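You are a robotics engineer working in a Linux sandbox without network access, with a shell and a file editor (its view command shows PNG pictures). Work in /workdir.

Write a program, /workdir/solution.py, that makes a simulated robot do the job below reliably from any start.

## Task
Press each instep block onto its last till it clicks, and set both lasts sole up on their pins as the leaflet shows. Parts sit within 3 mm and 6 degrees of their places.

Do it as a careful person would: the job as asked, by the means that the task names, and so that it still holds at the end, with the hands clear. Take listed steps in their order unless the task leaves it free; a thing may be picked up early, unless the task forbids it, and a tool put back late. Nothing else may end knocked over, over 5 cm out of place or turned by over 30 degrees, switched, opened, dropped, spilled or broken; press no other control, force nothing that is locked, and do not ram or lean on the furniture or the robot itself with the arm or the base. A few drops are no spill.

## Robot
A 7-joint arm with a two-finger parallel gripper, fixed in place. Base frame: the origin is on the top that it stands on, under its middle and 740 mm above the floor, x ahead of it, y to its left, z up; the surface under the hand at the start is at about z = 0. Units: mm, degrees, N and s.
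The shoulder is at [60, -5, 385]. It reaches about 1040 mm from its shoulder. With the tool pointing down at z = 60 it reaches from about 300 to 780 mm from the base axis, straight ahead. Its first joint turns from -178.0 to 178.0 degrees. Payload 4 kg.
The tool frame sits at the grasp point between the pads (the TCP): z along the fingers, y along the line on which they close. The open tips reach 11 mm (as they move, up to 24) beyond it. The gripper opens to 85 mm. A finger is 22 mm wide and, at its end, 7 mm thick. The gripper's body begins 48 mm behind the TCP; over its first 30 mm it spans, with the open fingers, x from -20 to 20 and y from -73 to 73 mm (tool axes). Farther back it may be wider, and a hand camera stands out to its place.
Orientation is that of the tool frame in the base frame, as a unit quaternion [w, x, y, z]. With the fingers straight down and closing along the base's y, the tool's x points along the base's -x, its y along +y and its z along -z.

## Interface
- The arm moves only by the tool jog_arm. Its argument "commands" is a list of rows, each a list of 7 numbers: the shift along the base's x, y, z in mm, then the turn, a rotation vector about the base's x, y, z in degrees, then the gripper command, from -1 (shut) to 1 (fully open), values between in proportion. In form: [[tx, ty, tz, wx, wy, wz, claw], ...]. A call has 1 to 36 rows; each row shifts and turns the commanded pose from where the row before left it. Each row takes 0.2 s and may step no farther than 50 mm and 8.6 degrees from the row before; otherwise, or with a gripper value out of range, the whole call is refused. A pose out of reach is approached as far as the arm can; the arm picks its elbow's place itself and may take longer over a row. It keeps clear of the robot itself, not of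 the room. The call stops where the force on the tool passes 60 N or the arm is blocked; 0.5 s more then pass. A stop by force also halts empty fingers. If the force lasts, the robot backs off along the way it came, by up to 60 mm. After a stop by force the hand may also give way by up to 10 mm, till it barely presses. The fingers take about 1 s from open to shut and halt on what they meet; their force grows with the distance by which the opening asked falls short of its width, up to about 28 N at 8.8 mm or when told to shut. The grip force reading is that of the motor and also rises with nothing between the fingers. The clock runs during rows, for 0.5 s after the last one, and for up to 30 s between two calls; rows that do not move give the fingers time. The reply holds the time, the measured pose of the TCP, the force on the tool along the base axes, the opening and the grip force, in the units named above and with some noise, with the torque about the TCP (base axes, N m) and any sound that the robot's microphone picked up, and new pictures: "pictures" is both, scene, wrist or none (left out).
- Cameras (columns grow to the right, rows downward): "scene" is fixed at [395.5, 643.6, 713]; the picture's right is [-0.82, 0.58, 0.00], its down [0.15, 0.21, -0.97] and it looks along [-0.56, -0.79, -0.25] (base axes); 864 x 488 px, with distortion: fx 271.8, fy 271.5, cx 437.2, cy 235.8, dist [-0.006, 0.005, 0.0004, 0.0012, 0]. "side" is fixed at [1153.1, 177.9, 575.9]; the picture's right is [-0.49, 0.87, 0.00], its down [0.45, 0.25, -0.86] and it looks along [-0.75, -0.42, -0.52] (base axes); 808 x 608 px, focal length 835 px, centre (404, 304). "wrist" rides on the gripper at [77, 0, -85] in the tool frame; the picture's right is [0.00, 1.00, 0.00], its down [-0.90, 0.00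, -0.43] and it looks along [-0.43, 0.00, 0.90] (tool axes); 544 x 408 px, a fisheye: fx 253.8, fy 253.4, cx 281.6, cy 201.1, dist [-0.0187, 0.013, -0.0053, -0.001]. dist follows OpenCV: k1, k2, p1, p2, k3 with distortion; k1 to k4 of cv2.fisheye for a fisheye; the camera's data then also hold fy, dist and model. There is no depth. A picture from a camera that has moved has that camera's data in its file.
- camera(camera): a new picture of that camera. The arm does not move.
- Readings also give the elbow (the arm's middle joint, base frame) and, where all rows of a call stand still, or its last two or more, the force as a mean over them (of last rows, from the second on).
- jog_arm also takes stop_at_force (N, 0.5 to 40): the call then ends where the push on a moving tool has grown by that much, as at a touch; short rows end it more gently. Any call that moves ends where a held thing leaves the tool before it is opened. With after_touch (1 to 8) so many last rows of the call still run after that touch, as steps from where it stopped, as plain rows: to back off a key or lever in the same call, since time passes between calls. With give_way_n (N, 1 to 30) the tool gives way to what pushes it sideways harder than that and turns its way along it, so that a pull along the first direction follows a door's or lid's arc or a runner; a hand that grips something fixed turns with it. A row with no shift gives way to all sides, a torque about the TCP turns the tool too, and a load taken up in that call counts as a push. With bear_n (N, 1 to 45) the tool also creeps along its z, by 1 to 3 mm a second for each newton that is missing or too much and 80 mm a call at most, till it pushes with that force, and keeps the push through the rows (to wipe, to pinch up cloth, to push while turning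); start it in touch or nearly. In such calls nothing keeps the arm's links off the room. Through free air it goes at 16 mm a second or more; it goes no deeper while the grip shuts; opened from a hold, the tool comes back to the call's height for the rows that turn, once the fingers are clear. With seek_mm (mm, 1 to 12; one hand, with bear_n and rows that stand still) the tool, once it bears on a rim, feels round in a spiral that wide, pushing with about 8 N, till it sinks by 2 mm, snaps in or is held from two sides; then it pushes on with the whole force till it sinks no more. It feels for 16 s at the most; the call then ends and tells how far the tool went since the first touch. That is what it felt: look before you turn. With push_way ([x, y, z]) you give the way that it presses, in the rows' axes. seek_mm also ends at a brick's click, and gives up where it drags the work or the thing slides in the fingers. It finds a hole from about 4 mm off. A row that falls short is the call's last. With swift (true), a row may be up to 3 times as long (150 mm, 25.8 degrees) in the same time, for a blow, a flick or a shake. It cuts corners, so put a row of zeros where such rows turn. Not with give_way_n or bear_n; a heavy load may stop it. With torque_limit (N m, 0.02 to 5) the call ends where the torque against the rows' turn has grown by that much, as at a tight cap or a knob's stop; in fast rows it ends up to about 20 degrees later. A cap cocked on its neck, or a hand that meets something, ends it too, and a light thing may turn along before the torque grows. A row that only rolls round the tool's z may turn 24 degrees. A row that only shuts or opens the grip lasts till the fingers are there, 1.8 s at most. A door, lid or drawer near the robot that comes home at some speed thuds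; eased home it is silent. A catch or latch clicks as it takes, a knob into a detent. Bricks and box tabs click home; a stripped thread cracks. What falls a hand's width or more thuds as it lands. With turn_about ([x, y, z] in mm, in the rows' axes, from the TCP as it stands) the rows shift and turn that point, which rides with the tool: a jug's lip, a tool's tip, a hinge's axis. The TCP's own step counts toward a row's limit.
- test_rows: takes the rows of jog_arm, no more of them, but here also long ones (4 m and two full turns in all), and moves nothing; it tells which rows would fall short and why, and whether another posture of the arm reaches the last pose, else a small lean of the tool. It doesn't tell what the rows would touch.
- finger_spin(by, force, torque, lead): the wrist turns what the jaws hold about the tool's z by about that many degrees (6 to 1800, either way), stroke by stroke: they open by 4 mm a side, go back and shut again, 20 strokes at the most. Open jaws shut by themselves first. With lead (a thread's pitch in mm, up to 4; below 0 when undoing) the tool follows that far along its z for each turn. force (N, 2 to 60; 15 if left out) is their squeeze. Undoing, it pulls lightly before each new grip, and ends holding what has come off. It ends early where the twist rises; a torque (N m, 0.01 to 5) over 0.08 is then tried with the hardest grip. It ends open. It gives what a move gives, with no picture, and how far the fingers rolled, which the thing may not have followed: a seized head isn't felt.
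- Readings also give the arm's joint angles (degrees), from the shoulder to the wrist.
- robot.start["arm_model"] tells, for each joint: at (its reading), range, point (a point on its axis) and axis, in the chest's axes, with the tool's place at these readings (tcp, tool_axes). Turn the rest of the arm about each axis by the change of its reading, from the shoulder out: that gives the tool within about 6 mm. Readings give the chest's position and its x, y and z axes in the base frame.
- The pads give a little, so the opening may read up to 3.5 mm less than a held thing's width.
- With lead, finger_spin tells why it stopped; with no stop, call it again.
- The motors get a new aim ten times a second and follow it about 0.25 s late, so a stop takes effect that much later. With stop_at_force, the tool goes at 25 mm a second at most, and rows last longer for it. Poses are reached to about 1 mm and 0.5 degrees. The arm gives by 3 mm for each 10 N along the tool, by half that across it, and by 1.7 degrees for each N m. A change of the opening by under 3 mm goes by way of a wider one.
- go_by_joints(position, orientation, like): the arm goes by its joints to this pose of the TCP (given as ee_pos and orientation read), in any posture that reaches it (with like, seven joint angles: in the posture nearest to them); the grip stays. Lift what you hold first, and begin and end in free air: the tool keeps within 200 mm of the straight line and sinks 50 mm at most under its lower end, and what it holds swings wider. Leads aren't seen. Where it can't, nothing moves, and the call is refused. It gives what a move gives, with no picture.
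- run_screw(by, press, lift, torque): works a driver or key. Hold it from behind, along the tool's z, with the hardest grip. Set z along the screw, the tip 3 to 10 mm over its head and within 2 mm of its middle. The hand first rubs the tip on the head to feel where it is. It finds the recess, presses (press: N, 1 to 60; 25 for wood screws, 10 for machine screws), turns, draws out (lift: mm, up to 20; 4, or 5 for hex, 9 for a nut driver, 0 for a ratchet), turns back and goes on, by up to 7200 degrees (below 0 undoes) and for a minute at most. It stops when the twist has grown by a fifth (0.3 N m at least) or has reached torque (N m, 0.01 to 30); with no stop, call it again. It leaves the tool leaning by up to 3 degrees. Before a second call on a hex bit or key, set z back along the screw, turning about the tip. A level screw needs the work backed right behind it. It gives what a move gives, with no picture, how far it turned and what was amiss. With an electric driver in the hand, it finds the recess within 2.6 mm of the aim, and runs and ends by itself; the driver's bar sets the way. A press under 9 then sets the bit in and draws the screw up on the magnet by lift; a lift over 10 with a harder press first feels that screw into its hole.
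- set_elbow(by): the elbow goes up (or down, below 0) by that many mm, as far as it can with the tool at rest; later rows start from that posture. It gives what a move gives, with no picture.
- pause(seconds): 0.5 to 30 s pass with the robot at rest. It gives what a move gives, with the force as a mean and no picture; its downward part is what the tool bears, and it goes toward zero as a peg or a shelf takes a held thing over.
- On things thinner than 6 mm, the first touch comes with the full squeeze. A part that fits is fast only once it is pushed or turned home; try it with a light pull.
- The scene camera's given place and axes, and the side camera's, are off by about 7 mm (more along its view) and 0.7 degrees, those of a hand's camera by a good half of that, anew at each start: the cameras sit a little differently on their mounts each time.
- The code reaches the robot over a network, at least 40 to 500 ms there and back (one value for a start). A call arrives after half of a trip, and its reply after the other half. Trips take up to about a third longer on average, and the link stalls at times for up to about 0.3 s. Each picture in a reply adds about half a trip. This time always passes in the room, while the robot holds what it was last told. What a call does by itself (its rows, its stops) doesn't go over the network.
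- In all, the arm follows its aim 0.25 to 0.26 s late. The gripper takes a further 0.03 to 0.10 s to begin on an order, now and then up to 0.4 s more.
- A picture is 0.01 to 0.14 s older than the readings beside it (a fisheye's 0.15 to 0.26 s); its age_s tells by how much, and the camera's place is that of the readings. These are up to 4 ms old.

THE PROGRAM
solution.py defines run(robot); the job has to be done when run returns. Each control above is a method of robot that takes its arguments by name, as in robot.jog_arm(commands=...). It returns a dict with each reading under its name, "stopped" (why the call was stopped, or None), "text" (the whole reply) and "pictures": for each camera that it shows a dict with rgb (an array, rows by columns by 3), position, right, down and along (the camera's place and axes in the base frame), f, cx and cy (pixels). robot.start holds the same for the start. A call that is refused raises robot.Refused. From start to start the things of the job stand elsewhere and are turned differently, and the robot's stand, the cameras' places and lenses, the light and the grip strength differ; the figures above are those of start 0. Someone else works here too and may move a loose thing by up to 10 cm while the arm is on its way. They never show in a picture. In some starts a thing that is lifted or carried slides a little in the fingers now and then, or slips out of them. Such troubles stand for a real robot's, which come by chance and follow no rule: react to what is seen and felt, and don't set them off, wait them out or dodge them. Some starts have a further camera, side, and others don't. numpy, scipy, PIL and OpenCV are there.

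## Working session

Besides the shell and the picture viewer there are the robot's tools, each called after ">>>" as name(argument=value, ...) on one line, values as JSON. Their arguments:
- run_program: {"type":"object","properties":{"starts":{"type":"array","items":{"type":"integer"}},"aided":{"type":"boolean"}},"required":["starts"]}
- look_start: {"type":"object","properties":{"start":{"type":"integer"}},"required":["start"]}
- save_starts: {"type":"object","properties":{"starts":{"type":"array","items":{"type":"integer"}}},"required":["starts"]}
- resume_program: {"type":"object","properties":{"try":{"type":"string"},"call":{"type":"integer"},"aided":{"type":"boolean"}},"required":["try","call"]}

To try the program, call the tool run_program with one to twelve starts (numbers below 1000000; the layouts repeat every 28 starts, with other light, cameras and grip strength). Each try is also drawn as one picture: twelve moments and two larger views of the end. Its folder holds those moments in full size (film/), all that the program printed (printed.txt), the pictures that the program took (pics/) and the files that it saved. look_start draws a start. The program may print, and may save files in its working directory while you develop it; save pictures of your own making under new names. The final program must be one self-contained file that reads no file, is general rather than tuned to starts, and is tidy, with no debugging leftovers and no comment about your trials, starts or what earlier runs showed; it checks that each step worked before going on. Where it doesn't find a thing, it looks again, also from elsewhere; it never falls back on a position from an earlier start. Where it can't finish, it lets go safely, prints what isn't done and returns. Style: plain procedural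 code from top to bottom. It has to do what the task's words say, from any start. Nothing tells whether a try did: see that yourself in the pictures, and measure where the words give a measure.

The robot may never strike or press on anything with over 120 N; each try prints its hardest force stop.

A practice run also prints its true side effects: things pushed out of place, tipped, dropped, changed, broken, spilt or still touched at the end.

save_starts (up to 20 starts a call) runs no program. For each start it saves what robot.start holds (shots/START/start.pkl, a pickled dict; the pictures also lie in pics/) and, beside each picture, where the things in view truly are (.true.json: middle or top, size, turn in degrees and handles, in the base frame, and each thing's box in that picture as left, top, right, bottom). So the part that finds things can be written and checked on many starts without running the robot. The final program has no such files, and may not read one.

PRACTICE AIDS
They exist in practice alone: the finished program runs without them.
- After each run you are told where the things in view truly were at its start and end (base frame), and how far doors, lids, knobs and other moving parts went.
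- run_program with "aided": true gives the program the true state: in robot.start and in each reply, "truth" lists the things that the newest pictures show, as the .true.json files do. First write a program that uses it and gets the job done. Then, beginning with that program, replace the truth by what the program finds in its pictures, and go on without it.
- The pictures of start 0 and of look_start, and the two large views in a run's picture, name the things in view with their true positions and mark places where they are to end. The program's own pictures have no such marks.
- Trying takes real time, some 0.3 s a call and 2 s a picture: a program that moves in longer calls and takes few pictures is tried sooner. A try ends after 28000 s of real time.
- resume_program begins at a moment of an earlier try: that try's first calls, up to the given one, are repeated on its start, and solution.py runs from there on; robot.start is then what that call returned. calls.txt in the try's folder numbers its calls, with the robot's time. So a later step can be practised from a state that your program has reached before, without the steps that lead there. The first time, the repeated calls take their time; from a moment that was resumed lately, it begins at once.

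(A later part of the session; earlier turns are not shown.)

View /workdir/runs/042_start7010/film.png

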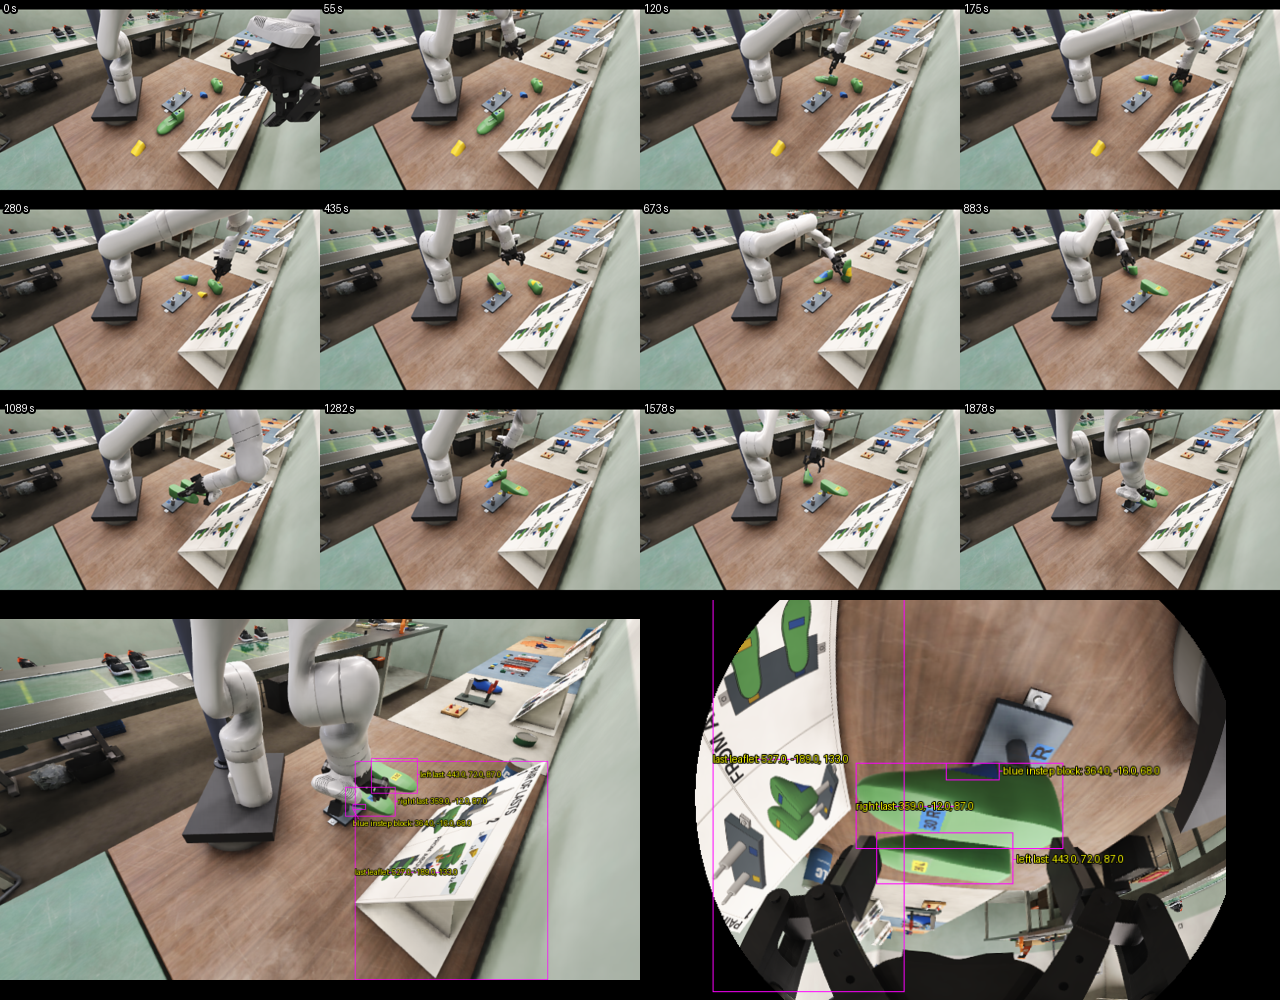

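```bash
cd /workdir; ls runs/042_start7010 runs/042_start7010/film; cp -r src dev/src_042; cp solution.py dev/solution_042.py
```

```text
runs/042_start7010:
calls.txt
film
film.png
pics
printed.txt
solution.py

runs/042_start7010/film:
00_0s.png
01_55s.png
02_120s.png
03_175s.png
04_280s.png
05_435s.png
06_673s.png
07_883s.png
08_1089s.png
09_1282s.png
10_1578s.png
11_1878s.png
```

```bash
cd /workdir; tail -3 runs/042_start7010/calls.txt | cut -c1-600; cat src/e_moves.py; sed -n 1,351p src/d_arm.py
```

```text
732 1874.0 s go_by_joints
733 1876.7 s go_by_joints
734 1877.6 s jog_arm
# ---------------------------------------------------------------- moving and looking

def lose(part, near):
    part.pose, part.astray = shift(*near[:2]) @ resting(part.shape, part.rests[0]), True


def note_joined(pair):
    pair.stage, pair.last.shape, pair.block.pose, pair.block.astray = JOINED, pair.whole, None, True
    cell.held = None if cell.held is pair.block else cell.held


def note_parted(pair, near):
    pair.stage, pair.last.shape = APART, pair.bare
    lose(pair.block, near)


def command(control, **arguments):
    """Use one of the robot's controls, and notice if a block clicks home or pops off, or a held part has gone."""
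    try:
        cell.reading = getattr(cell.robot, control)(**arguments)
    except cell.robot.Refused as refusal:
        raise Refusal(f"a move was refused: {refusal}") from None
    pair = cell.held.pair if cell.held else cell.pair
    gap, here = cell.reading["finger_gap"], cell.reading["ee_pos"]
    if heard("pop") and pair.stage >= JOINED:
        note_parted(pair, here)
        lose(pair.last, here)
        cell.held = None if gap < 33 else cell.held
        raise Slip(f"the {pair.block.name} popped off its last")
    if heard("snap") and pair.stage == APART:
        note_joined(pair)
        raise Click(f"the {pair.block.name} clicked onto its last")
    if cell.held and gap < 33:
        part, cell.held = cell.held, None
        lose(part, here)
        raise Slip(f"the {part.name} slipped out of the fingers")
    return cell.reading


def heard(sound):
    return any(line.startswith("heard") and sound in line for line in cell.reading["text"].splitlines())


def tool_pose():
    pose = shift(*cell.reading["ee_pos"])
    pose[:3, :3] = Rotation.from_quat(np.roll(cell.reading["orientation"], -1)).as_matrix()
    return pose


def still_rows(count):
    return [[0, 0, 0, 0, 0, 0, cell.claw]] * count


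def jog(poses, stride=25, rest=2, **options):
    """Jog along straight lines through poses; tells whether something stopped the tool."""
    path = in_between([tool_pose(), *poses], stride, 7)
    rows = [[*step_between(a, b).tolist(), cell.claw] for a, b in zip(path, path[1:])] + still_rows(rest)
    return any(command("jog_arm", commands=rows[k:k + 36], **options)["stopped"] for k in range(0, len(rows), 36))


def glide(poses, stride=25, **options):
    """Jog through free air."""
    if jog(poses, stride, **options):
        raise Trouble(f"the hand was stopped: {cell.reading['stopped']}")


def settle_at(pose, stride=25, **options):
    """Jog to a pose and take out what is left of the error."""
    glide([pose], stride, **options)
    for _ in range(3):
        if is_near(tool_pose(), pose, 0.8, 0.5) or norm(cell.reading["ft_force"]) > 10:
            break
        glide([pose])
    if not is_near(tool_pose(), pose, 3, 3):
        raise Trouble("the hand fell short of its place")


def feel_down(depth, force):
    """Lower the tool slowly by up to depth; tells whether it met that force."""
    return jog([shift(z=-depth) @ tool_pose()], 2, 0, stop_at_force=force)


def set_fingers(opening):
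    cell.claw = float(np.clip(opening / 42.5 - 1, -1, 1))
    command("jog_arm", commands=still_rows(7))


def lift_clear(room):
    clear = raised(room, tool_pose(), load_of(cell.held, cell.grip))
    if clear[Z, 3] > tool_pose()[Z, 3] + 8:
        glide([clear], 15)


def swing_to(start, goal):
    """Go by the joints from one posture to another; a move that is refused is halved, or jogged if it is short."""
    tool = joint_frames(goal)[7]
    orientation = np.roll(Rotation.from_matrix(tool[:3, :3]).as_quat(), 1)
    try:
        command("go_by_joints", position=tool[:3, 3].tolist(), orientation=orientation.tolist(), like=goal.tolist())
    except Refusal:
        if abs(goal - start).max() < 8:
            glide([tool])
        else:
            swing_to(start, (start + goal) / 2)
            swing_to((start + goal) / 2, goal)
    if cell.reading["stopped"]:
        raise Trouble(f"the arm was stopped: {cell.reading['stopped']}")


def go_to(plan):
    """Go to a plan's first pose: by its level way, or else up, over by the joints and down."""
    if plan.way is not None:
        trace("level", len(plan.way), plan.way[:, Z, 3].max())
        glide([*plan.way, plan.pose])
        return
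    trace("joints", cell.held and cell.held.name)
    room, load = map_room(), load_of(cell.held, cell.grip)
    lift_clear(room)
    entry = raised(room, plan.pose, load)
    start = follow(present_posture()[None], [tool_pose()])[-1, 0]
    goal = follow(plan.posture[None], in_between([plan.pose, entry], 50, 12))[-1, 0]
    stages = [start, *joint_line(find_route(room, start, goal, load), 50)]
    for first, second in zip(stages, stages[1:]):
        swing_to(first, second)
    if entry[Z, 3] > plan.pose[Z, 3] + 3:
        glide([plan.pose], 15)


def note_wood(view):
    near = norm(GRID - view.pose[:3, 3]) < 2.4 * view.pose[Z, 3]
    cell.wood |= near & (sample(view.masks["wood"], project(view, cell.mount, GRID)) > 0.9)


def look():
    """Take a picture with the hand at rest."""
    picture = command("jog_arm", commands=still_rows(2), pictures="wrist")["pictures"]["wrist"]
    view = make_view(picture, (tool_pose() @ CAMERA)[:3, 3], cell.gains)
    note_wood(view)
    return view


def look_at(target, distance, side=None, slant=-10):
    """Look down at a point; side is the bearing that the hand should have, if that matters."""
    options = []
    for yaw, lean in product(range(0, 360, 30), (-55, -45, -30, -10, 15, 35)):
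        pose = shift(*target) @ turn(Z, yaw) @ DOWN @ turn(Y, lean) @ shift(z=-distance) @ inverse(CAMERA)
        options.append((3 * abs(lean - slant) + (0 if side is None else 3 * abs(wrap(yaw - side))), [[pose]], None))
    plan = choose(map_room(), options, enough=16)
    if not plan:
        raise Trouble("no place to look from")
    go_to(plan)
    return look()


# ---------------------------------------------------------------- the arm and the room round it

cell = SimpleNamespace()        # what is known of the robot and the bench; filled in by set_up

DOWN = turn(Y, 180)             # the tool pointing straight down
CAMERA = shift(76.9, 0, -84.6) @ turn(Y, -25.4)     # in the tool's frame, z along its view
JOINTS = [(Z, 1), (Y, 1), (Z, -1), (Y, 1), (Z, -1), (Y, 1), (Z, -1)]
MESH, SPAN = 5, 1150            # cell size and half width of the maps of the bench
GRID = np.dstack([*np.mgrid[-SPAN:SPAN + 1:MESH, -SPAN:SPAN + 1:MESH][::-1], np.zeros((2 * SPAN // MESH + 1,) * 2)])
NO_LOAD = np.zeros((0, 3))
CLEARANCE = 30                  # kept under the hand and its load on the way
RANDOM = np.random.default_rng(0)
DETOUR = 500                    # the strain charged for carrying a part by the joints, not by a level way


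def lattice(*ranges):
    return np.array(list(product(*(np.linspace(low, high, (high - low) // 30 + 2) for low, high in ranges))))


def make_hand():
    """Points on the open fingers, the gripper's body and what is bolted to it, in the tool's frame."""
    finger = np.r_[lattice((-11, 11), (24, 48), (-20, 19)), lattice((-14, 14), (40, 62), (-48, -25)),
                   lattice((-20, 20), (0, 71), (-78, -48))]
    return np.concatenate([finger, finger * [1, -1, 1], *(circle(0, 0, z, 46) for z in range(-290, -80, 40)),
                           lattice((55, 100), (-20, 20), (-120, -75)), lattice((-55, -40), (-25, 25), (-110, -65)),
                           lattice((50, 75), (-45, 45), (-160, -125))])


HAND = make_hand()
# The robot's own plate, column and camera mast.
FOOT = make_shape([("metal", lattice((-95, 125), (-125, 210), (100, 100)), 0), ("metal", circle(60, 0, 450, 65), 0),
                   ("metal", circle(-55, 165, 1100, 25), 0)])
ELBOW_ROOM = make_shape([("metal", circle(-55, 165, 1100, 118), 0)])    # kept free of the arm round the mast


def joint_frames(postures):
    """Frames of the seven joints and of the tool, for an array of postures."""
    frames, frame = [], shift(*cell.shoulder)
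    for k, (axis, sense) in enumerate(JOINTS):
        frame = frame @ turn(axis, sense * postures[..., k])
        frames.append(frame)
        if axis == Y:
            frame = frame @ shift(z=cell.links[k // 2])
    return np.stack([*frames, frame @ turn(Z, 180)], axis=-3)


def postures_for(pose):
    """Postures that reach a pose, with the elbow swung to either side and the wrist bent either way."""
    upper, fore, hand = cell.links
    wrist = place(pose, [0, 0, -hand]) - cell.shoulder
    reach = norm(wrist)
    if not 200 < reach < upper + fore - 1:
        return np.zeros((0, 7))
    ahead = wrist / reach
    aside = np.cross(ahead, [0, 0, 1]) / norm(ahead[:2])
    along = (upper ** 2 - fore ** 2 + reach ** 2) / (2 * reach)
    swing = np.radians(np.arange(-70, 71, 10))[:, None]
    elbow = along * ahead + np.sqrt(upper ** 2 - along ** 2) * (np.cos(swing) * np.cross(aside, ahead)
                                                                + np.sin(swing) * aside)
    postures, frame = np.zeros((len(swing), 7)), np.eye(3)
    for k, link in ((0, elbow), (2, wrist - elbow), (4, pose[:3, Z])):
        x, y, z = (link[..., None, :] @ frame)[..., 0, :].T
        heading, bend = np.degrees([np.arctan2(y, x), np.arctan2(np.hypot(x, y), z)])
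        postures[:, k], postures[:, k + 1] = JOINTS[k][1] * heading, bend
        frame = frame @ (turn(Z, heading) @ turn(Y, bend))[:, :3, :3]
    postures[:, 6] = -bearing((-pose[:3, X] @ frame).T)
    return wrap(np.r_[postures, postures * [1, 1, 1, 1, 1, -1, 1] + [0, 0, 0, 0, 180, 0, 180]])


def present_posture():
    return np.array(cell.reading["joint angles"], float)


def follow(postures, poses):
    """The postures passed when the arm is jogged through poses, always by the least joint motion."""
    track = []
    for pose in poses:
        for _ in range(2):
            frames = joint_frames(postures)
            axes = np.stack([sense * frames[:, k, :3, axis] for k, (axis, sense) in enumerate(JOINTS)], axis=1)
            slopes = np.dstack([np.radians(np.cross(axes, frames[:, 7:, :3, 3] - frames[:, :7, :3, 3])), axes])
            square = slopes.transpose(0, 2, 1) @ slopes + 1e-4 * np.eye(6)
            error = step_between(frames[:, 7], pose)[..., None]
            postures = postures + (slopes @ np.linalg.solve(square, error))[..., 0]
        track.append(postures)
    return np.array(track)


def in_between(poses, stride, degrees):
    """Poses along the straight lines through the given ones, no farther apart than stride and degrees."""
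    filled = [poses[0]]
    for first, second in zip(poses, poses[1:]):
        step = step_between(first, second)
        count = int(max(norm(step[:3]) / stride, norm(step[3:]) / degrees)) + 1
        filled += [shift(*first[:3, 3]) @ nudge(step * k / count) @ shift(*-first[:3, 3]) @ first
                   for k in range(1, count + 1)]
    return np.array(filled)


def squares(points):
    return np.clip(np.round((points[..., :2] + SPAN) / MESH).astype(np.int32), 0, len(GRID) - 1)


def read_map(chart, points):
    index = squares(points)
    return chart[index[..., Y], index[..., X]]


def disc(radius):
    return cv2.getStructuringElement(cv2.MORPH_ELLIPSE, (2 * round(radius / MESH) + 1,) * 2)


def height_map(shape, pose):
    heights, points = np.zeros(GRID.shape[:2], np.float32), place(pose, shape.points)
    for _, index in sorted(shape.pieces, key=lambda piece: points[piece[1], Z].max()):
        cv2.fillConvexPoly(heights, cv2.convexHull(squares(points[index])), max(float(points[index, Z].max()), 1))
    return heights


def note_footprint(shape, pose):
    """Mark the bench under a known thing, so that it is not taken for a strange one."""
    cell.wood |= cv2.dilate(height_map(shape, pose), disc(20)) > 0


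def bench_map():
    """The bench, 790 deep from the wall and as long as the wood round the stand; and the wall behind the leaflet."""
    local = place(inverse(cell.stand), GRID)
    depth = place(inverse(cell.stand) @ cell.leaflet, [115, 0, 0])[X] - local[..., X]
    strip = (depth > 0) & (depth < 790)
    patches = cv2.connectedComponents(np.uint8(strip & cell.wood & (depth < 500)))[1]
    right, left = np.percentile(local[patches == read_map(patches, cell.stand[:3, 3]), Y], [0.3, 99.7])
    return strip & (local[..., Y] > right) & (local[..., Y] < left), depth <= 0


def distance_inside(area):
    return MESH * cv2.distanceTransform(np.uint8(area), cv2.DIST_L2, 5)


def gap_between(part, other):
    """How far apart two parts are, seen from above."""
    first, second = (place(item.pose, item.shape.points[::2])[:, :2] for item in (part, other))
    return norm(first[:, None] - second).min()


def lies_on(part, other):
    """Whether a block lies loose on top of a last."""
    return (part is part.pair.block and part is not cell.held and other is other.pair.last
            and middle_of(part)[Z] > 36 and gap_between(part, other) < 12)


def map_room(ignored=None):
    """Maps of the bench, without a part that is held, or one that is ignored and what lies on or under it.

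    tight, wide and arm: heights of what is in the way, widened for the hand at work, under way and for the arm.
    space: distance to the nearest thing or edge. toll: how bad a place it is for a part to fall.
    """
    heights = height_map(FOOT, np.eye(4))
    safe = heights == 0
    if cell.leaflet is not None:
        bench, wall = bench_map()
        strange = cv2.morphologyEx(np.uint8(bench & ~cell.wood), cv2.MORPH_OPEN, disc(15))
        heights = np.max([heights, 130 * strange, np.float32(2000) * wall, height_map(LEAFLET, cell.leaflet)], axis=0)
        safe = bench & (heights == 0)
        heights = np.maximum(heights, height_map(STAND, cell.stand))
    for part in cell.parts:
        if part.pose is None or part is cell.held or part is ignored:
            continue
        if not (ignored and (lies_on(ignored, part) or lies_on(part, ignored))):
            heights = np.maximum(heights, height_map(part.shape, part.pose))
    tight, wide, arm = (cv2.dilate(heights, disc(radius)) for radius in (7, 25, 70))
    arm = np.maximum(arm, height_map(ELBOW_ROOM, np.eye(4)))
    space = distance_inside(safe & (heights == 0))
    toll = (1 + 6 * np.maximum(1 - space / 100, 0) + 20 * np.maximum(1 - distance_inside(safe) / 200, 0) ** 2
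            + np.maximum(abs(norm(GRID[..., :2] - cell.shoulder[:2]) - 500) - 170, 0) / 6)
    return SimpleNamespace(tight=tight, wide=wide, arm=arm, space=space, toll=toll)


def carried(poses, points):
    """Where points are that ride on each of the poses."""
    return points @ np.swapaxes(poses[..., :3, :3], -1, -2) + poses[..., None, :3, 3]


def load_of(part, grip):
    """Points of a part, if there is one, in the frame of the tool that holds it."""
    return place(inverse(grip), part.shape.points[::5]) if part else NO_LOAD


def headroom(chart, poses, points):
    """Height above a map of each of the points, which ride on each of the poses."""
    moved = carried(poses, points)
    return moved[..., Z] - read_map(chart, moved)


def arm_headroom(room, frames):
    shoulder, elbow, wrist = (frames[..., k:k + 1, :3, 3] for k in (1, 3, 5))
    shares = np.linspace(0, 1, 6)[:, None]
    points = np.concatenate([elbow + (shoulder - elbow) * shares / 2, elbow + (wrist - elbow) * shares], axis=-2)
    return points[..., Z] - 60 - read_map(room.arm, points)


def raised(room, pose, load):
    """The pose, lifted till the hand and its load are well clear of all that they can be lifted over."""
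    lifts = CLEARANCE - headroom(room.wide, pose, np.r_[HAND, load])
    return shift(z=lifts.max(where=lifts < 400, initial=0)) @ pose


def strains(room, postures, path, legs=()):
    """How hard it is to jog along a path from each of the postures; infinite where the arm cannot.

    The legs, each (part, grip, poses), are strokes to which a part is to be carried after that.
    """
    track = follow(postures, path)
    frames, moves = joint_frames(track), abs(np.diff(track, axis=0))
    margins = (cell.swing - abs(track - cell.middle)).min(axis=0)
    usable = (margins.min(axis=1) > 6) & (arm_headroom(room, frames).min(axis=(0, 2)) > 0)
    usable &= (norm(frames[:, :, 7, :3, 3] - path[:, None, :3, 3]).max(axis=0) < 3) & (moves.max(axis=(0, 2)) < 35)
    strain = np.where(usable, (np.maximum(30 - margins, 0) ** 2).sum(axis=1) / 10 + moves.sum(axis=(0, 2)) / 20, np.inf)
    if legs and usable.any():
        strain[usable] += np.minimum(plan_carry(room, track[-1, usable], path[-1], legs)[0], DETOUR)
    return strain


def plan_stroke(room, poses, load, legs=()):
    """How hard it is for the arm to jog through poses, and the best posture for the first; or None."""
    points = np.r_[HAND, load]
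    if headroom(room.tight, np.array(poses), points).min() < -1 or not len(postures_for(poses[-1])):
        return None
    entry, leave = raised(room, poses[0], load), raised(room, poses[-1], load)
    path, postures = in_between([entry, *poses, leave], 50, 12), postures_for(entry)
    postures = postures[(abs(postures - cell.middle) < cell.swing - 6).all(axis=1)]
    if not len(postures) or headroom(room.tight, path, points).min() < -1:
        return None
    if headroom(room.wide, np.array([entry, leave]), points).min() < CLEARANCE - 1:
        return None
    strain = (strains(room, postures, path, legs) + abs(postures[:, 2]) / 8
              + abs(postures - present_posture()).sum(axis=1) / 15)
    if strain.min() == np.inf:
        return None
    return strain.min(), follow(postures[[strain.argmin()]], in_between([entry, poses[0]], 50, 12))[-1, 0]


def way_across(room, start, goal, shares):
    """Points at shares of a way that keeps, as far as it can, over bare wood and within easy reach."""
    bends = np.array(list(product(np.linspace(-0.6, 0.6, 25), np.linspace(-0.3, 0.3, 13))))
    aside = bends @ np.sin(np.outer([np.pi, 2 * np.pi], shares))
    ways = start + np.outer(shares, goal - start) + aside[..., None] * np.cross([0, 0, 1], goal - start)
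    return ways[(norm(np.diff(ways, axis=1)) * read_map(room.toll, ways[:, 1:])).sum(axis=1).argmin()]


def level_way(room, part, grip, start, goal, long_way):
    """Poses that take a part from start to goal, low and level; what tilting it needs is done at one end."""
    spin = goal @ inverse(start)
    yaw = bearing([spin[X, X] + spin[Y, Y], spin[Y, X] - spin[X, Y]])
    tilt = step_between(start, turn(Z, -yaw) @ goal) * [0, 0, 0, 1, 1, 1]
    yaw -= long_way * np.copysign(360, yaw)
    moving, tilting = int(max(norm(goal[:3, 3] - start[:3, 3]) / 20, abs(yaw) / 6.5)) + 2, int(norm(tilt) / 6.5) + 1
    steps = np.arange(moving + tilting + 1)
    tilt_first = abs((start @ inverse(grip))[Z, X]) > 0.7      # the part is on end
    along = np.clip((steps - tilting * tilt_first) / moving, 0, 1)
    tilted = np.clip((steps - moving * (not tilt_first)) / tilting, 0, 1)
    poses = turn(Z, yaw * along) @ np.array([nudge(tilt * share) for share in tilted]) @ start
    poses[:, :3, 3] = way_across(room, start[:3, 3], goal[:3, 3], along)
    heights = poses[:, Z, 3] + CLEARANCE - headroom(room.wide, poses, np.r_[HAND, load_of(part, grip)]).min(axis=1)
    heights[[0, -1]] = np.maximum(heights[[0, -1]], poses[[0, -1], Z, 3])
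    poses[:, Z, 3] = np.minimum((heights - 12 * abs(steps - steps[:, None])).max(axis=1), 900)
    return poses


def plan_carry(room, postures, start, legs):
    """How hard it is from each posture to go through the legs by level ways, and the best way to the first leg."""
    (part, grip, poses), *later = legs
    best, best_way = np.full(len(postures), np.inf), None
    for long_way in (False, True):
        way = level_way(room, part, grip, start, poses[0], long_way)
        path = in_between([start, *way[::2], *poses, shift(z=30) @ poses[-1]], 60, 15)
        strain = strains(room, postures, path, later)
        best, best_way = np.minimum(best, strain), way if strain.min() < best.min() else best_way
        if best.min() < DETOUR:
            break
    return best, best_way


def choose(room, options, load=NO_LOAD, enough=8, legs_for=lambda tag: []):
    """A plan for the best of the options (cost, strokes, tag), a stroke being poses to jog through; or None.

    The plan holds the tag, the first pose, the posture for it and, if a part is held, a level way there if any.
    After setbacks the costs are shaken a little, so that what has failed is not repeated in just the same way.
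    """
    found, whole_room = [], cell.held and map_room()
    options = [(cost + RANDOM.uniform(0, cell.pair.setbacks / 2), strokes, tag) for cost, strokes, tag in options]
    for cost, (poses, *others), tag in sorted(options, key=lambda option: option[0]):
        later = list(takewhile(bool, (plan_stroke(room, stroke, load) for stroke in others)))
        first = len(later) == len(others) and plan_stroke(room, poses, load, legs_for(tag))
        if not first:
            continue
        (strain, posture), way = first, None
        if cell.held:
            legs = [(cell.held, cell.grip, poses), *legs_for(tag)]
            carry, way = plan_carry(whole_room, present_posture()[None], tool_pose(), legs)
            strain = strain + DETOUR if way is None else carry[0]
        found.append(SimpleNamespace(cost=cost + strain + sum(plan[0] for plan in later), strain=strain, tag=tag,
                                     pose=poses[0], posture=posture, way=way))
        if len(found) >= enough * (4 if all(plan.strain >= DETOUR for plan in found) else 1):
            break
    return min(found, key=lambda plan: plan.cost, default=None)


def joint_line(postures, degrees):
    """Postures along the straight lines through the given ones, without the first."""
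    return np.concatenate([np.linspace(a, b, int(abs(b - a).max() / degrees) + 2)[1:]
                           for a, b in zip(postures, postures[1:])])


def route_cost(room, postures, load):
    """Length of a route, weighted for carrying a load high or away from bare wood, and its count of clashes.

    Those that the arm has at the start do not count while it is leaving them.
    """
    line = joint_line(postures, 3)
    frames = joint_frames(line)
    tools = frames[:, 7]
    near = np.c_[headroom(room.wide, tools, np.r_[HAND, load]) < 15, arm_headroom(room, frames) < -10].sum(axis=1)
    clashes = (near - np.minimum.accumulate(near)).sum()
    way = norm(np.diff(tools[:, :3, 3], axis=0)) + 2 * norm(np.diff(line, axis=0))
    if len(load):
        way *= 1 + (tools[1:, Z, 3] / 200) ** 2 + read_map(room.toll, tools[1:, :3, 3]) / 3
    return way.sum() + 1e5 * (clashes > 0) + 100 * near.sum(), clashes


def find_route(room, start, goal, load):
    """Postures that lead from start to goal: the straight line in joint angles, bent where that pays."""
    def through(postures):
        return np.array([start, *np.clip(postures, cell.middle - cell.swing + 8, cell.middle + cell.swing - 8), goal])

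    route = np.linspace(start, goal, 4)
    straight = route_cost(room, route, load)
    drawn_in = [through(np.array([start, goal]) + [0, -back, 0, bend, 0, 0, 0])
                for back, bend in product((12, 25, 40, 60), (0, 20, 40))]
    route = min([route, *drawn_in], key=lambda route: route_cost(room, route, load)) if straight[1] else route
    cost, clashes = route_cost(room, route, load)
    for spread in [30, 12, 5] * 150 * bool(straight[1] or len(load)):
        change = RANDOM.normal(size=7) + RANDOM.normal(size=(2, 7)) / 2
        trial = through(route[1:3] + spread * (RANDOM.random(7) < 0.4) * change)
        score = route_cost(room, trial, load)
        if score[0] < cost:
            route, (cost, clashes) = trial, score
    if clashes:
        raise Trouble("no free way for the arm")
    return route if cost < 0.8 * straight[0] else np.array([start, goal])
```

```bash
cd /workdir; cat src/f_find.py; cat src/a_head.py
```

```text
# ---------------------------------------------------------------- finding things

def blob_centres(mask):
    _, _, stats, centres = cv2.connectedComponentsWithStats(np.uint8(mask))
    return centres[1:][stats[1:, cv2.CC_STAT_AREA] >= 8]


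def find_stand(views):
    """The stand's pose, guessed from a yellow and a blue label the right way apart; or None."""
    found = [(None, 0.6)]
    for view in views:
        labels = [at_height(view, cell.mount, blob_centres(view.masks[colour]), PLATE) for colour in ("yellow", "blue")]
        for left, right in product(*labels):
            if abs(norm(left - right) - 2 * PIN[1]) < 18 and norm(left - view.pose[:3, 3]) < 800:
                guess = shift(*(left + right)[:2] / 2) @ turn(Z, bearing(left - right) - 90) @ shift(x=28)
                found.append(fit([view], cell.mount, STAND, guess, LYING_FLAT))
    return max(found, key=lambda item: item[1])[0]


def find_leaflet(views):
    """The pose behind the stand at which the leaflet's foot and sides part bright paper from wood; or None."""
    def rim(margin):
        foot = [[-95 + margin, y, max(1.8 * margin, 0)] for y in np.linspace(-190, 190, 12)]
        return np.array(foot + [[-95 + 150 * t, side * (212 - 1.5 * margin), 265 * t]
                                for side in (-1, 1) for t in np.linspace(0.05, 0.5, 6)])

    poses = np.array([cell.stand @ shift(x, y) @ turn(Z, yaw) for x in range(200, 480, 7)
                      for y in range(-240, 241, 10) for yaw in (-6, -3, 0, 3, 6)])
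    paper, beside = carried(poses, rim(5)), carried(poses, rim(-5))
    contrast = 0
    for view in views:
        inside, outside = project(view, cell.mount, paper), project(view, cell.mount, beside)
        level = np.log(view.rgb.min(axis=2) + 20)
        step = np.clip(sample(level, inside) - sample(level, outside), 0, 0.35) / 0.35
        contrast = np.maximum(contrast, step * sample(view.masks["wood"], outside))
    scores = contrast.mean(axis=1)
    return poses[scores.argmax()] if scores.max() > 0.7 else None


def look_round():
    """Draw the hand in high above the bench and turn about the base till the stand and the leaflet are seen."""
    views = [look()]
    heading = bearing(tool_pose()[:3, 3] - cell.shoulder)
    for roll in np.array([-90, 90]) * np.sign(cell.reading["joint angles"][6] + 1e-3):
        for sweep in (0, 45, -45, 90, -90):
            pose = shift(*cell.shoulder[:2]) @ turn(Z, heading + sweep) @ shift(310, 0, 430) @ turn(Z, roll) @ DOWN
            plan = choose(map_room(), [(0, [[pose]], None)])
            if plan:
                go_to(plan)
                views.append(look())
                cell.stand = find_stand(views)
                cell.leaflet = None if cell.stand is None else find_leaflet(views)
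                if cell.leaflet is not None:
                    note_footprint(STAND, cell.stand)
                    note_footprint(LEAFLET, cell.leaflet)
                    return views
    raise Trouble("the stand and the leaflet were not found")


def along_bench():
    return [place(cell.stand, [70, y, 0]) for y in (330, -330)]


def survey():
    """Map the bench, learn how the camera sits on the hand, and measure the stand and the parts."""
    views = look_round()
    heading = bearing(cell.stand[:, X])
    for extra in (0, 45):
        for k, target in enumerate(along_bench()):
            views.append(look_at(target, 500, heading + extra + 90 + 180 * k))
            for side, distance, lean in ((90, 300, -30), (0, 370, 15)):
                views.append(look_at(cell.stand[:3, 3], distance, heading + extra + side + 180 * k, lean))
        mount = calibrate(views, cell.stand[:3, 3])
        pose, support = (None, 0) if mount is None else fit(views, mount, STAND, cell.stand, LYING_FLAT, (14, 7, 3, 2))
        if support > 0.5:
            break
    else:
        raise Trouble("the stand could not be measured")
    cell.mount, cell.stand = mount, pose
    leaflet = find_leaflet(views)
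    cell.leaflet = cell.leaflet if leaflet is None else leaflet
    for part in cell.parts:
        pose = find_part(part, views[::-1], part.rests[:1])
        if pose is not None:
            note_found(part, pose)


def blinded(view, part):
    """The view without the pixels of the leaflet and of what could hide the part or be taken for it."""
    things = [(LEAFLET, cell.leaflet)]
    things += [(other.shape, tool_pose() @ inverse(cell.grip) if other is cell.held else other.pose)
               for other in cell.parts if other is not part and not other.astray
               and (other is cell.held or other.colour == part.colour)]
    covered = np.max([draw_shape(view, cell.mount, shape, pose)[0] for shape, pose in things], axis=0)
    if part is part.pair.block and not part.pair.last.astray:
        covered |= draw_shape(view, cell.mount, part.pair.heel, part.pair.last.pose)[0] * view.masks["green"]
    return SimpleNamespace(**{**vars(view), "blind": view.blind | (cv2.dilate(covered, np.ones((7, 7))) > 0)})


def due(view, shape, pose, colour):
    """The pixels in which a shape should show a colour."""
    return (draw_shape(view, cell.mount, shape, pose)[0] == PAINT[colour]) & ~view.blind


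def colour_share(views, shape, pose, painted, seen):
    """Of the pixels in which a shape should show the colour painted, the share that have the colour seen."""
    pixels = np.concatenate([view.masks[seen][due(view, shape, pose, painted)] for view in views])
    return pixels.sum() / (len(pixels) + 10)


def is_genuine(part, views, pose):
    """Whether a fitted pose is on the bench, is filled by the part's colour and does not bear the other pair's."""
    own, other = part.pair.colour, {"yellow": "blue", "blue": "yellow"}[part.pair.colour]
    return (read_map(cv2.dilate(np.uint8(bench_map()[0]), disc(100)), place(pose, part.shape.middle))
            and sum(colour_share(views, part.shape, pose, part.colour, seen) for seen in {part.colour, own}) > 0.6
            and colour_share(views, part.shape, pose, own, own) >= colour_share(views, part.shape, pose, own, other))


def find_part(part, views, rests, floors=(0,), decoys=()):
    """The pose of a part anywhere in the views but at the decoys, resting at one of the heights; or None."""
    views, best, found = [blinded(view, part) for view in views], 0.6, None
    attitudes = [shift(z=floor) @ resting(part.shape, down) for floor, down in product(floors, rests)]
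    for k, view in enumerate(views):
        mask = view.masks[part.colour] | view.masks[part.pair.colour]
        for pose, support in detect([view, *views[:k], *views[k + 1:]], cell.mount, part.shape, attitudes, mask):
            trace("cand", part, pose, support)
            is_decoy = any(norm(place(pose, part.shape.middle) - spot) < 70 for spot in decoys)
            if support > best and not is_decoy and is_genuine(part, views, pose):
                best, found = support, pose
        if best > 0.82:
            break
    return found


def note_found(part, pose):
    part.pose, part.astray = pose, False
    note_footprint(part.shape, pose)


def check_block(pair, views):
    """See whether a last's notch is filled, and note it if that is news; tells whether the views show enough."""
    pose, colour = pair.last.pose, pair.colour
    views = [blinded(view, pair.last) for view in views]
    notch = [due(view, pair.whole, pose, colour) & ~due(view, pair.bare, pose, colour) for view in views]
    if np.sum(notch) < 200:
        return False
    filled, *empty = (np.concatenate([view.masks[name][pixels] for view, pixels in zip(views, notch)]).mean()
                      for name in (colour, "green", "wood", "slate"))
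    trace("block", colour, pair.stage, np.sum(notch), filled, sum(empty))
    if pair.stage == APART and filled > 0.75:
        if pose[Z, Z] < 0.5:        # a loose block would have fallen out
            note_joined(pair)
            raise Click(f"the {pair.block.name} is fast on its last")
        pair.block.pose, pair.block.astray = pose, False
    if pair.stage >= JOINED and filled < 0.15 and sum(empty) > 0.7:
        note_parted(pair, middle_of(pair.last))
        raise Trouble(f"the {pair.block.name} has come off its last")
    return True


def on_pin(pair, skew=0, sag=0):
    """The pose of a last on its pin, turned by skew from its place and with its toe hanging down by sag."""
    hole = np.multiply(HOLE, [1, pair.hand, 1])
    rim = cell.stand @ shift(PIN[0], pair.hand * PIN[1], COLLAR_TOP) @ turn(Z, skew) @ shift(x=COLLAR)
    return rim @ turn(Y, sag) @ shift(x=-COLLAR) @ turn(X, 180) @ shift(*-hole)


def skew_on_pin(pair, views):
    """By how much a last on its pin is turned from its place; None if it is not seen there."""
    views = [blinded(view, pair.last) for view in views]
    fits = []
    for skew in (0, -10, 10, -22, 22, -35, 35, -50, 50):
        guess = on_pin(pair, skew, SAG)
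        fits.append(fit(views, cell.mount, pair.last.shape, guess, ON_PIN, (12, 6, 3, 2, 2), guess))
        if fits[-1][1] > 0.75:
            break
    pose, support = max(fits, key=lambda item: item[1])
    skew = wrap(bearing(pose[:, X]) - bearing(cell.stand[:, X]))
    trace("check", pair.last, pose, support, skew, step_between(on_pin(pair, skew, SAG), pose))
    return skew if support > 0.6 and is_near(on_pin(pair, skew, SAG), pose, 6, 10) else None


def look_for(part, target, distance, swing, decoys):
    """Look for a part from two sides of a point, and believe what is seen from near by; gives where it seems to be."""
    side, is_last = bearing(tool_pose()[:, X]) + 180 + swing, part is part.pair.last
    try:
        views = [look_at(target, distance, side + 90 * k, slant) for k, slant in enumerate((-30, 15))]
    except Trouble:
        return None
    if is_last and part.pair.stage >= JOINED and skew_on_pin(part.pair, views) is not None:
        part.pose, part.astray, part.pair.stage = on_pin(part.pair), False, MOUNTED
        raise Trouble(f"the {part.name} has dropped onto its pin")
    pose = find_part(part, views, part.rests, (0, PLATE, SEAT) if is_last else (0, PLATE, SEAT, HOLE[Z]), decoys)
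    if pose is None:
        return None
    spot = place(pose, part.shape.middle)
    trace("seen", part, pose, max(norm(view.pose[:3, 3] - spot) for view in views))
    if all(norm(view.pose[:3, 3] - spot) < 400 for view in views):
        note_found(part, pose)
        if is_last:
            check_block(part.pair, views)
    return spot


def search(part):
    """Look for a part where it was last seen, then all along the bench; what is seen from afar gets a close look."""
    places = [] if part.pose is None else [(middle_of(part), 300), (middle_of(part), 420)]
    places += [(target, 480) for target in (cell.stand[:3, 3], *along_bench())] * 2
    decoys = []
    for k, (target, distance) in enumerate(places):
        spot = look_for(part, target, distance, 60 * (k > 0), decoys)
        if part.astray and spot is not None:
            look_for(part, spot, 300, 0, decoys)
            decoys.append(spot)
        if not part.astray:
            return
    raise Trouble(f"the {part.name} was not found")


def find_strays(pair):
    for part in (pair.last, pair.block) if pair.stage == APART else (pair.last,):
        if part.astray:
            search(part)


def track(part, view):
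    """Measure a part again in a close view; it must still be about where it was."""
    views = [blinded(view, part)]
    leeway = LYING_FLAT if is_upright(part, part.pose) else LYING_ANYHOW
    for reaches, least in (((16, 8, 4, 2, 2), 0.45), ((4, 2, 2), 0.65)):
        pose, support = fit(views, cell.mount, part.shape, part.pose, leeway, reaches)
        trace("track", part, pose, support)
        if support > least and is_near(part.pose, pose, 15, 12) and is_genuine(part, views, pose):
            break
    else:
        part.astray = True
        raise Trouble(f"the {part.name} is no longer where it was")
    part.pose = pose
    if part.shape is part.pair.whole:
        check_block(part.pair, [view])


def overlap(view, part, pose):
    """Pixels that have the colours which a part in that pose would show, less those that lack its main colour."""
    canvas = draw_shape(view, cell.mount, part.shape, pose)[0] * ~view.blind
    main, second = (view.masks[colour][canvas == PAINT[colour]] for colour in (part.colour, part.pair.colour))
    return float(2 * main.sum() - len(main) + second.sum())


def measure_grip(view, *other_guesses):
    """Measure how the held part really sits in the fingers; tells whether that could be seen."""
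    part, tool = cell.held, tool_pose()

    def refine(guess):
        return fit([view], cell.mount, part.shape, guess, IN_HAND, (16, 8, 4, 3, 2), tool)

    def merit(item):
        slide = step_between(cell.grip, inverse(item[0]) @ tool)
        return item[1] * overlap(view, part, item[0]) ** 3 / (1 + (slide @ slide) / 50 ** 2)

    fits = [refine(tool @ inverse(grip)) for grip in (cell.grip, *other_guesses)]
    if max(support for _, support in fits) < 0.6:
        slides = [tool @ inverse(cell.grip @ shift(x, 0, z) @ turn(Y, tilt))
                  for x, z, tilt in product(range(-16, 17, 8), range(-40, 9, 8), range(-48, 49, 8))]
        fits += map(refine, sorted(slides, key=lambda pose: overlap(view, part, pose))[-6:])
    pose, support = max(fits, key=merit)
    seen = support > 0.33 and colour_share([view], part.shape, pose, part.colour, part.colour) > 0.7
    trace("grip", part, pose, support, step_between(cell.grip, inverse(pose) @ tool), len(fits), seen)
    cell.grip, part.astray = inverse(pose) @ tool if seen else cell.grip, not seen
    return seen


def grip_has_held(view, *other_guesses):
    """Measure the grip; tells whether the part sits about as it did."""
    before = cell.grip
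    if not measure_grip(view, *other_guesses):
        raise Slip(f"the {cell.held.name} cannot be made out in the fingers")
    return is_near(before, cell.grip, 16, 20)


"""Press each instep block onto its last and set both lasts sole up on their pins.

Units are mm, degrees and N. A pose is a 4 x 4 matrix in the base frame.
"""
from itertools import combinations, product, takewhile
from types import SimpleNamespace

import cv2
import numpy as np
from scipy.spatial.transform import Rotation

X, Y, Z = 0, 1, 2


class Trouble(Exception):
    """A step did not work; the text says why."""


class Slip(Trouble):
    """A part slid in the fingers or out of them."""


class Click(Trouble):
    """A block has become fast on its last, which ends whatever was being done with it."""


class Refusal(Trouble):
    """The robot refused a move, and nothing moved."""


# ---------------------------------------------------------------- poses

def shift(x=0.0, y=0.0, z=0.0):
    pose = np.eye(4)
    pose[:3, 3] = x, y, z
    return pose


def turn(axis, degrees):
    """Pose turned about one axis, or a stack of them for an array of angles."""
    angle = np.radians(np.asarray(degrees, float))
    pose = np.tile(np.eye(4), angle.shape + (1, 1))
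    j, k = (axis + 1) % 3, (axis + 2) % 3
    pose[..., j, j] = pose[..., k, k] = np.cos(angle)
    pose[..., k, j] = np.sin(angle)
    pose[..., j, k] = -np.sin(angle)
    return pose


def nudge(step):
    """Pose from a shift and a rotation vector."""
    pose = shift(*step[:3])
    pose[:3, :3] = cv2.Rodrigues(np.radians(np.asarray(step[3:6], float)))[0]
    return pose


def step_between(a, b):
    """Shift and rotation vector, along the base axes, that lead from pose a to pose b."""
    spin = Rotation.from_matrix(b[:3, :3] @ np.swapaxes(a[..., :3, :3], -1, -2)).as_rotvec(degrees=True)
    return np.concatenate([b[:3, 3] - a[..., :3, 3], spin], axis=-1)


def is_near(a, b, distance, degrees):
    step = step_between(a, b)
    return norm(step[:3]) < distance and norm(step[3:]) < degrees


def inverse(pose):
    return np.linalg.inv(pose)


def place(pose, points):
    return np.asarray(points, float) @ pose[:3, :3].T + pose[:3, 3]


def norm(vectors):
    return np.linalg.norm(vectors, axis=-1)


def bearing(vector):
    return np.degrees(np.arctan2(vector[1], vector[0]))


def wrap(degrees):
    return (degrees + 180) % 360 - 180
```

```bash
cd /workdir; ls runs/042_start7010/pics | tail -4; cat runs/042_start7010/pics/$(ls runs/042_start7010/pics | grep json | tail -1) | head -c 900; echo; cat dev/env.py | head -60; cat dev/fake.py | head -150
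```

```text
795_wrist.json
795_wrist.png
799_wrist.json
799_wrist.png
{"position": [268.8, -166.9, 215.6], "right": [-0.8651, 0.5017, -0.0008], "down": [0.2862, 0.4947, 0.8206], "along": [0.4121, 0.7096, -0.5716], "f": 253.8, "cx": 281.6, "cy": 201.1, "fy": 253.4, "dist": [-0.0187, 0.013, -0.0053, -0.001], "model": "fisheye", "age_s": 0.175}
import pickle,json,glob,time,sys
for f in sorted(glob.glob('/workdir/src/[a-z]_*.py')): exec(compile(open(f).read(),f,'exec'))
np.set_printoptions(precision=2,suppress=True,linewidth=170)
def overlay(view,mount,items,size=400,reach=3,zoom=True):
    O=[o for shape,pose in items for o in outline(view,mount,shape,pose)]; A=np.concatenate([o[2] for o in O]) if O and zoom else np.array([[12,204.],[532,204]])
    c=(A.min(0)+A.max(0))/2; h=(A.max(0)-A.min(0)).max()/2+12; k=size/2/h
    M=np.array([[k,0,size/2-k*c[0]],[0,k,size/2-k*c[1]]]); im=cv2.warpAffine(view.rgb,M,(size,size),flags=cv2.INTER_CUBIC).clip(0,255).astype(np.uint8)
    for col,bl,at,n in O:
        off,ok=find_edges(view,col,at,n,reach)
        for a,nn,o,g in zip(at,n,off,ok):
            p=np.round((a*k+M[:,2])*8).astype(int); cv2.circle(im,tuple(p),8,(255,255,255) if g else (255,0,255),-1,cv2.LINE_AA,3)
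            if g: cv2.line(im,tuple(p),tuple(np.round(((a+nn*o)*k+M[:,2])*8).astype(int)),(255,0,0),1,cv2.LINE_AA,3)
    return im
def sheet(ims,cols=4,out='/workdir/v/a.png'):
    ims=list(ims)+[ims[0]*0]*(-len(ims)%cols)
    cv2.imwrite(out,np.vstack([np.hstack(ims[i:i+cols]) for i in range(0,len(ims),cols)])[...,::-1])
def start(k): return pickle.load(open(f'/workdir/shots/{k%28}/start.pkl','rb'))
def truth(k): return {t['name']:t for f in glob.glob(f'/workdir/shots/{k%28}/pics/*.true.json') for t in json.load(open(f))['things']}
I4=np.eye(4)
def rundir(run,k=None):
    return sorted(glob.glob(f'/workdir/runs/{run:03d}_start'+('*' if k is None else str(k))))[0]
def load(run,k=None): return pickle.load(open(rundir(run,k)+'/log.pkl','rb'))
def logviews(log):
    g=white_balance(next(r['pictures']['wrist'] for _,_,r in log if not isinstance(r,str) and 'wrist' in r.get('pictures',{}))); out=[]
    for i,(n,k,r) in enumerate(log):
        if k.get('pictures') and not isinstance(r,str):
            v=make_view(r['pictures']['wrist'],(toolof(r)@CAMERA)[:3,3],g); v.call=i; v.reply=r; out.append(v)
    return out
def plain(v,items=(),mount=I4,txt=''):
    im=v.rgb.clip(0,255).astype(np.uint8).copy()
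    for shape,pose in items:
        c=draw_shape(v,mount,shape,pose)[0]; cv2.drawContours(im,cv2.findContours(c,cv2.RETR_EXTERNAL,cv2.CHAIN_APPROX_NONE)[0],-1,(255,0,255),1)
    cv2.putText(im,f'{getattr(v,"call","")} {txt}',(3,18),0,.6,(255,255,0),2); return im
class Replay:
    class Refused(Exception): pass
    def __init__(s,log,upto=None): s.log=log; s.start=log[0][2]; s.i=0; s.upto=upto or len(log)-1
    def __getattr__(s,name):
        def call(**k):
            s.i+=1
            if s.i>s.upto: raise KeyboardInterrupt('end of log')
            n,kk,r=s.log[s.i]; cell.calls=s.i
            if n!=name or bool(kk.get('pictures'))!=bool(k.get('pictures')): raise KeyboardInterrupt(f'diverged at {s.i}')
            if isinstance(r,str): raise s.Refused(r)
            return r
        return call
def surveylog(k): return load(17 if k<2 else 18 if k<14 else 19 if k<26 else 20,k)
def toolof(r):
    T=shift(*r['ee_pos']); T[:3,:3]=Rotation.from_quat(np.roll(r['orientation'],-1)).as_matrix(); return T
_t=open('/workdir/dev/logtail.py').read(); exec(_t[:_t.index('_run = run')])
def restore(run,k,call):
    """cell as the program had it at that call"""
    log=load(run,k); set_up(SimpleNamespace(start=log[0][2])); S,cell.wood=pickle.load(open(rundir(run,k)+'/states.pkl','rb')); s=S[call]
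    cell.reading=log[call][2]; cell.calls=call
    for key in ('mount','stand','leaflet','grip','claw'): setattr(cell,key,s[key])
    for p,(pose,astray) in zip(cell.parts,s['parts']):
        p.pose,p.astray=pose,astray
        if p.name==s['held']: cell.held=p
    for p,st in zip(cell.pairs,s['stages']): p.stage=st; p.last.shape=p.whole if st>=JOINED else p.bare
    return log
exec(open('/workdir/dev/env.py').read())
class Fake:
    class Refused(Exception): pass
    def __init__(s,r): s.q=np.array(r['joint angles'],float); s.n=0; s.gj=0; s.top=0; s.off=0; s.carry=0; s.minm=99; s.r=s.reply()
    def reply(s,claw=1):
        T=joint_frames(s.q)[7]; s.minm=min(s.minm,(cell.swing-abs(s.q-cell.middle)).min())
        return {'ee_pos':T[:3,3],'orientation':np.roll(Rotation.from_matrix(T[:3,:3]).as_quat(),1),'joint angles':s.q,'finger_gap':55,'stopped':None,'text':'','ft_force':0,'wrist_torque':0}
    def jog_arm(s,commands,**k):
        T=joint_frames(s.q)[7]; P=[]; s.n+=1
        for row in commands:
            assert norm(row[:3])<=50 and norm(row[3:6])<=8.6
            T=shift(*T[:3,3])@nudge(row[:6])@shift(*-T[:3,3])@T; P.append(T)
        if cell.held: p=np.array(P)[:,:3,3]; s.carry+=norm(np.diff(p,axis=0)).sum(); s.off+=(norm(np.diff(p,axis=0))*~read_map(bench_map()[0],p[1:])).sum()
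        s.q=follow(s.q[None],P)[-1,0]; return s.reply()
    def pause(s,seconds): return {**s.reply(),'ft_force':[0,0,0]}
    def go_by_joints(s,position,orientation,like):
        if cell.held:
            p=joint_frames(joint_line([s.q,np.array(like)],3))[:,7,:3,3]; s.top=max(s.top,p[:,2].max()); s.carry+=norm(np.diff(p,axis=0)).sum()
            s.off+=(norm(np.diff(p,axis=0))*~read_map(bench_map()[0],p[1:])).sum()
        s.q=np.array(like); s.n+=1; s.gj+=1; return s.reply()
LOG=[]
def trace(tag,*a):
    if tag=='level': LOG.append('L%d/%d'%a)
    if tag=='drag': LOG.append('DRAG')
    if tag=='joints' and a[0]: LOG.append('JOINTS')
def look(): return None
def track(part,view): pass
def measure_grip(view,*a): return True
def grip_has_held(view,*a): return True
def check_block(p,v): return True
def search(part):
    LOG.append('search'); part.astray=False
    if -0.85<part.pose[Z,Z]<-0.7: part.pose=shift(*middle_of(part)[:2])@turn(Z,bearing(part.pose[:,X]))@resting(part.shape,part.rests[1])
    if 0.5<part.pose[Z,Z]<0.99: part.pose=shift(*middle_of(part)[:2])@turn(Z,bearing(part.pose[:,X]))@resting(part.shape,part.rests[0])
def check(pair): look_at(on_pin(pair)[:3,3],230); pair.stage=DONE
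def feel_down(depth,force):
    jog([shift(z=-{(18,4):6,(16,12):12,(36,7):33,(20,8):14}.get((depth,force),20))@tool_pose()])
    if depth==16: note_joined(cell.pair); raise Click("x")
    return True
_re=rearrange
def rearrange(part,n): LOG.append('move '+part.name[:-4]+'r%d'%norm(middle_of(part)[:2]-[60,0])); _re(part,n)
_co=close_on
def close_on(part,grip):
    if grip[Z,Z]>0.5: LOG.append('%d'%np.degrees(np.arctan2(grip[X,Z],-grip[Z,Z])))
    _co(part,grip)
_mv=move_as_it_lies
def move_as_it_lies(part,*a):
    m=part.pair.stage>=MOUNTED; r=_mv(part,*a)
    if m and r: LOG.append('UNMOUNT')
    return r
def survey(): pass
def setup(k):
    vars(cell).update(pickle.load(open(f'/workdir/dev/cell{k}.pkl','rb'))); cell.robot=F=Fake(cell.reading); cell.reading=F.r; LOG.clear()
    old=cell.parts; cell.pairs=[make_pair("left", 1, "yellow"), make_pair("right", -1, "blue")]; cell.parts=[part for pair in cell.pairs for part in (pair.last, pair.block)]
    for a,b in zip(cell.parts,old): a.pose,a.astray=b.pose,False
    cell.pair=cell.pairs[0]
    return F
set_up=lambda r:None
if __name__=='__main__':
  for k in map(int,sys.argv[1:]):
    F=setup(k); t=time.time(); run(F)
    print(k,' '.join(LOG),'calls',F.n,'gj',F.gj,'top %d carry %d off %d margin %d  %.0fs'%(F.top,F.carry,F.off,F.minm,time.time()-t),flush=True)
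```

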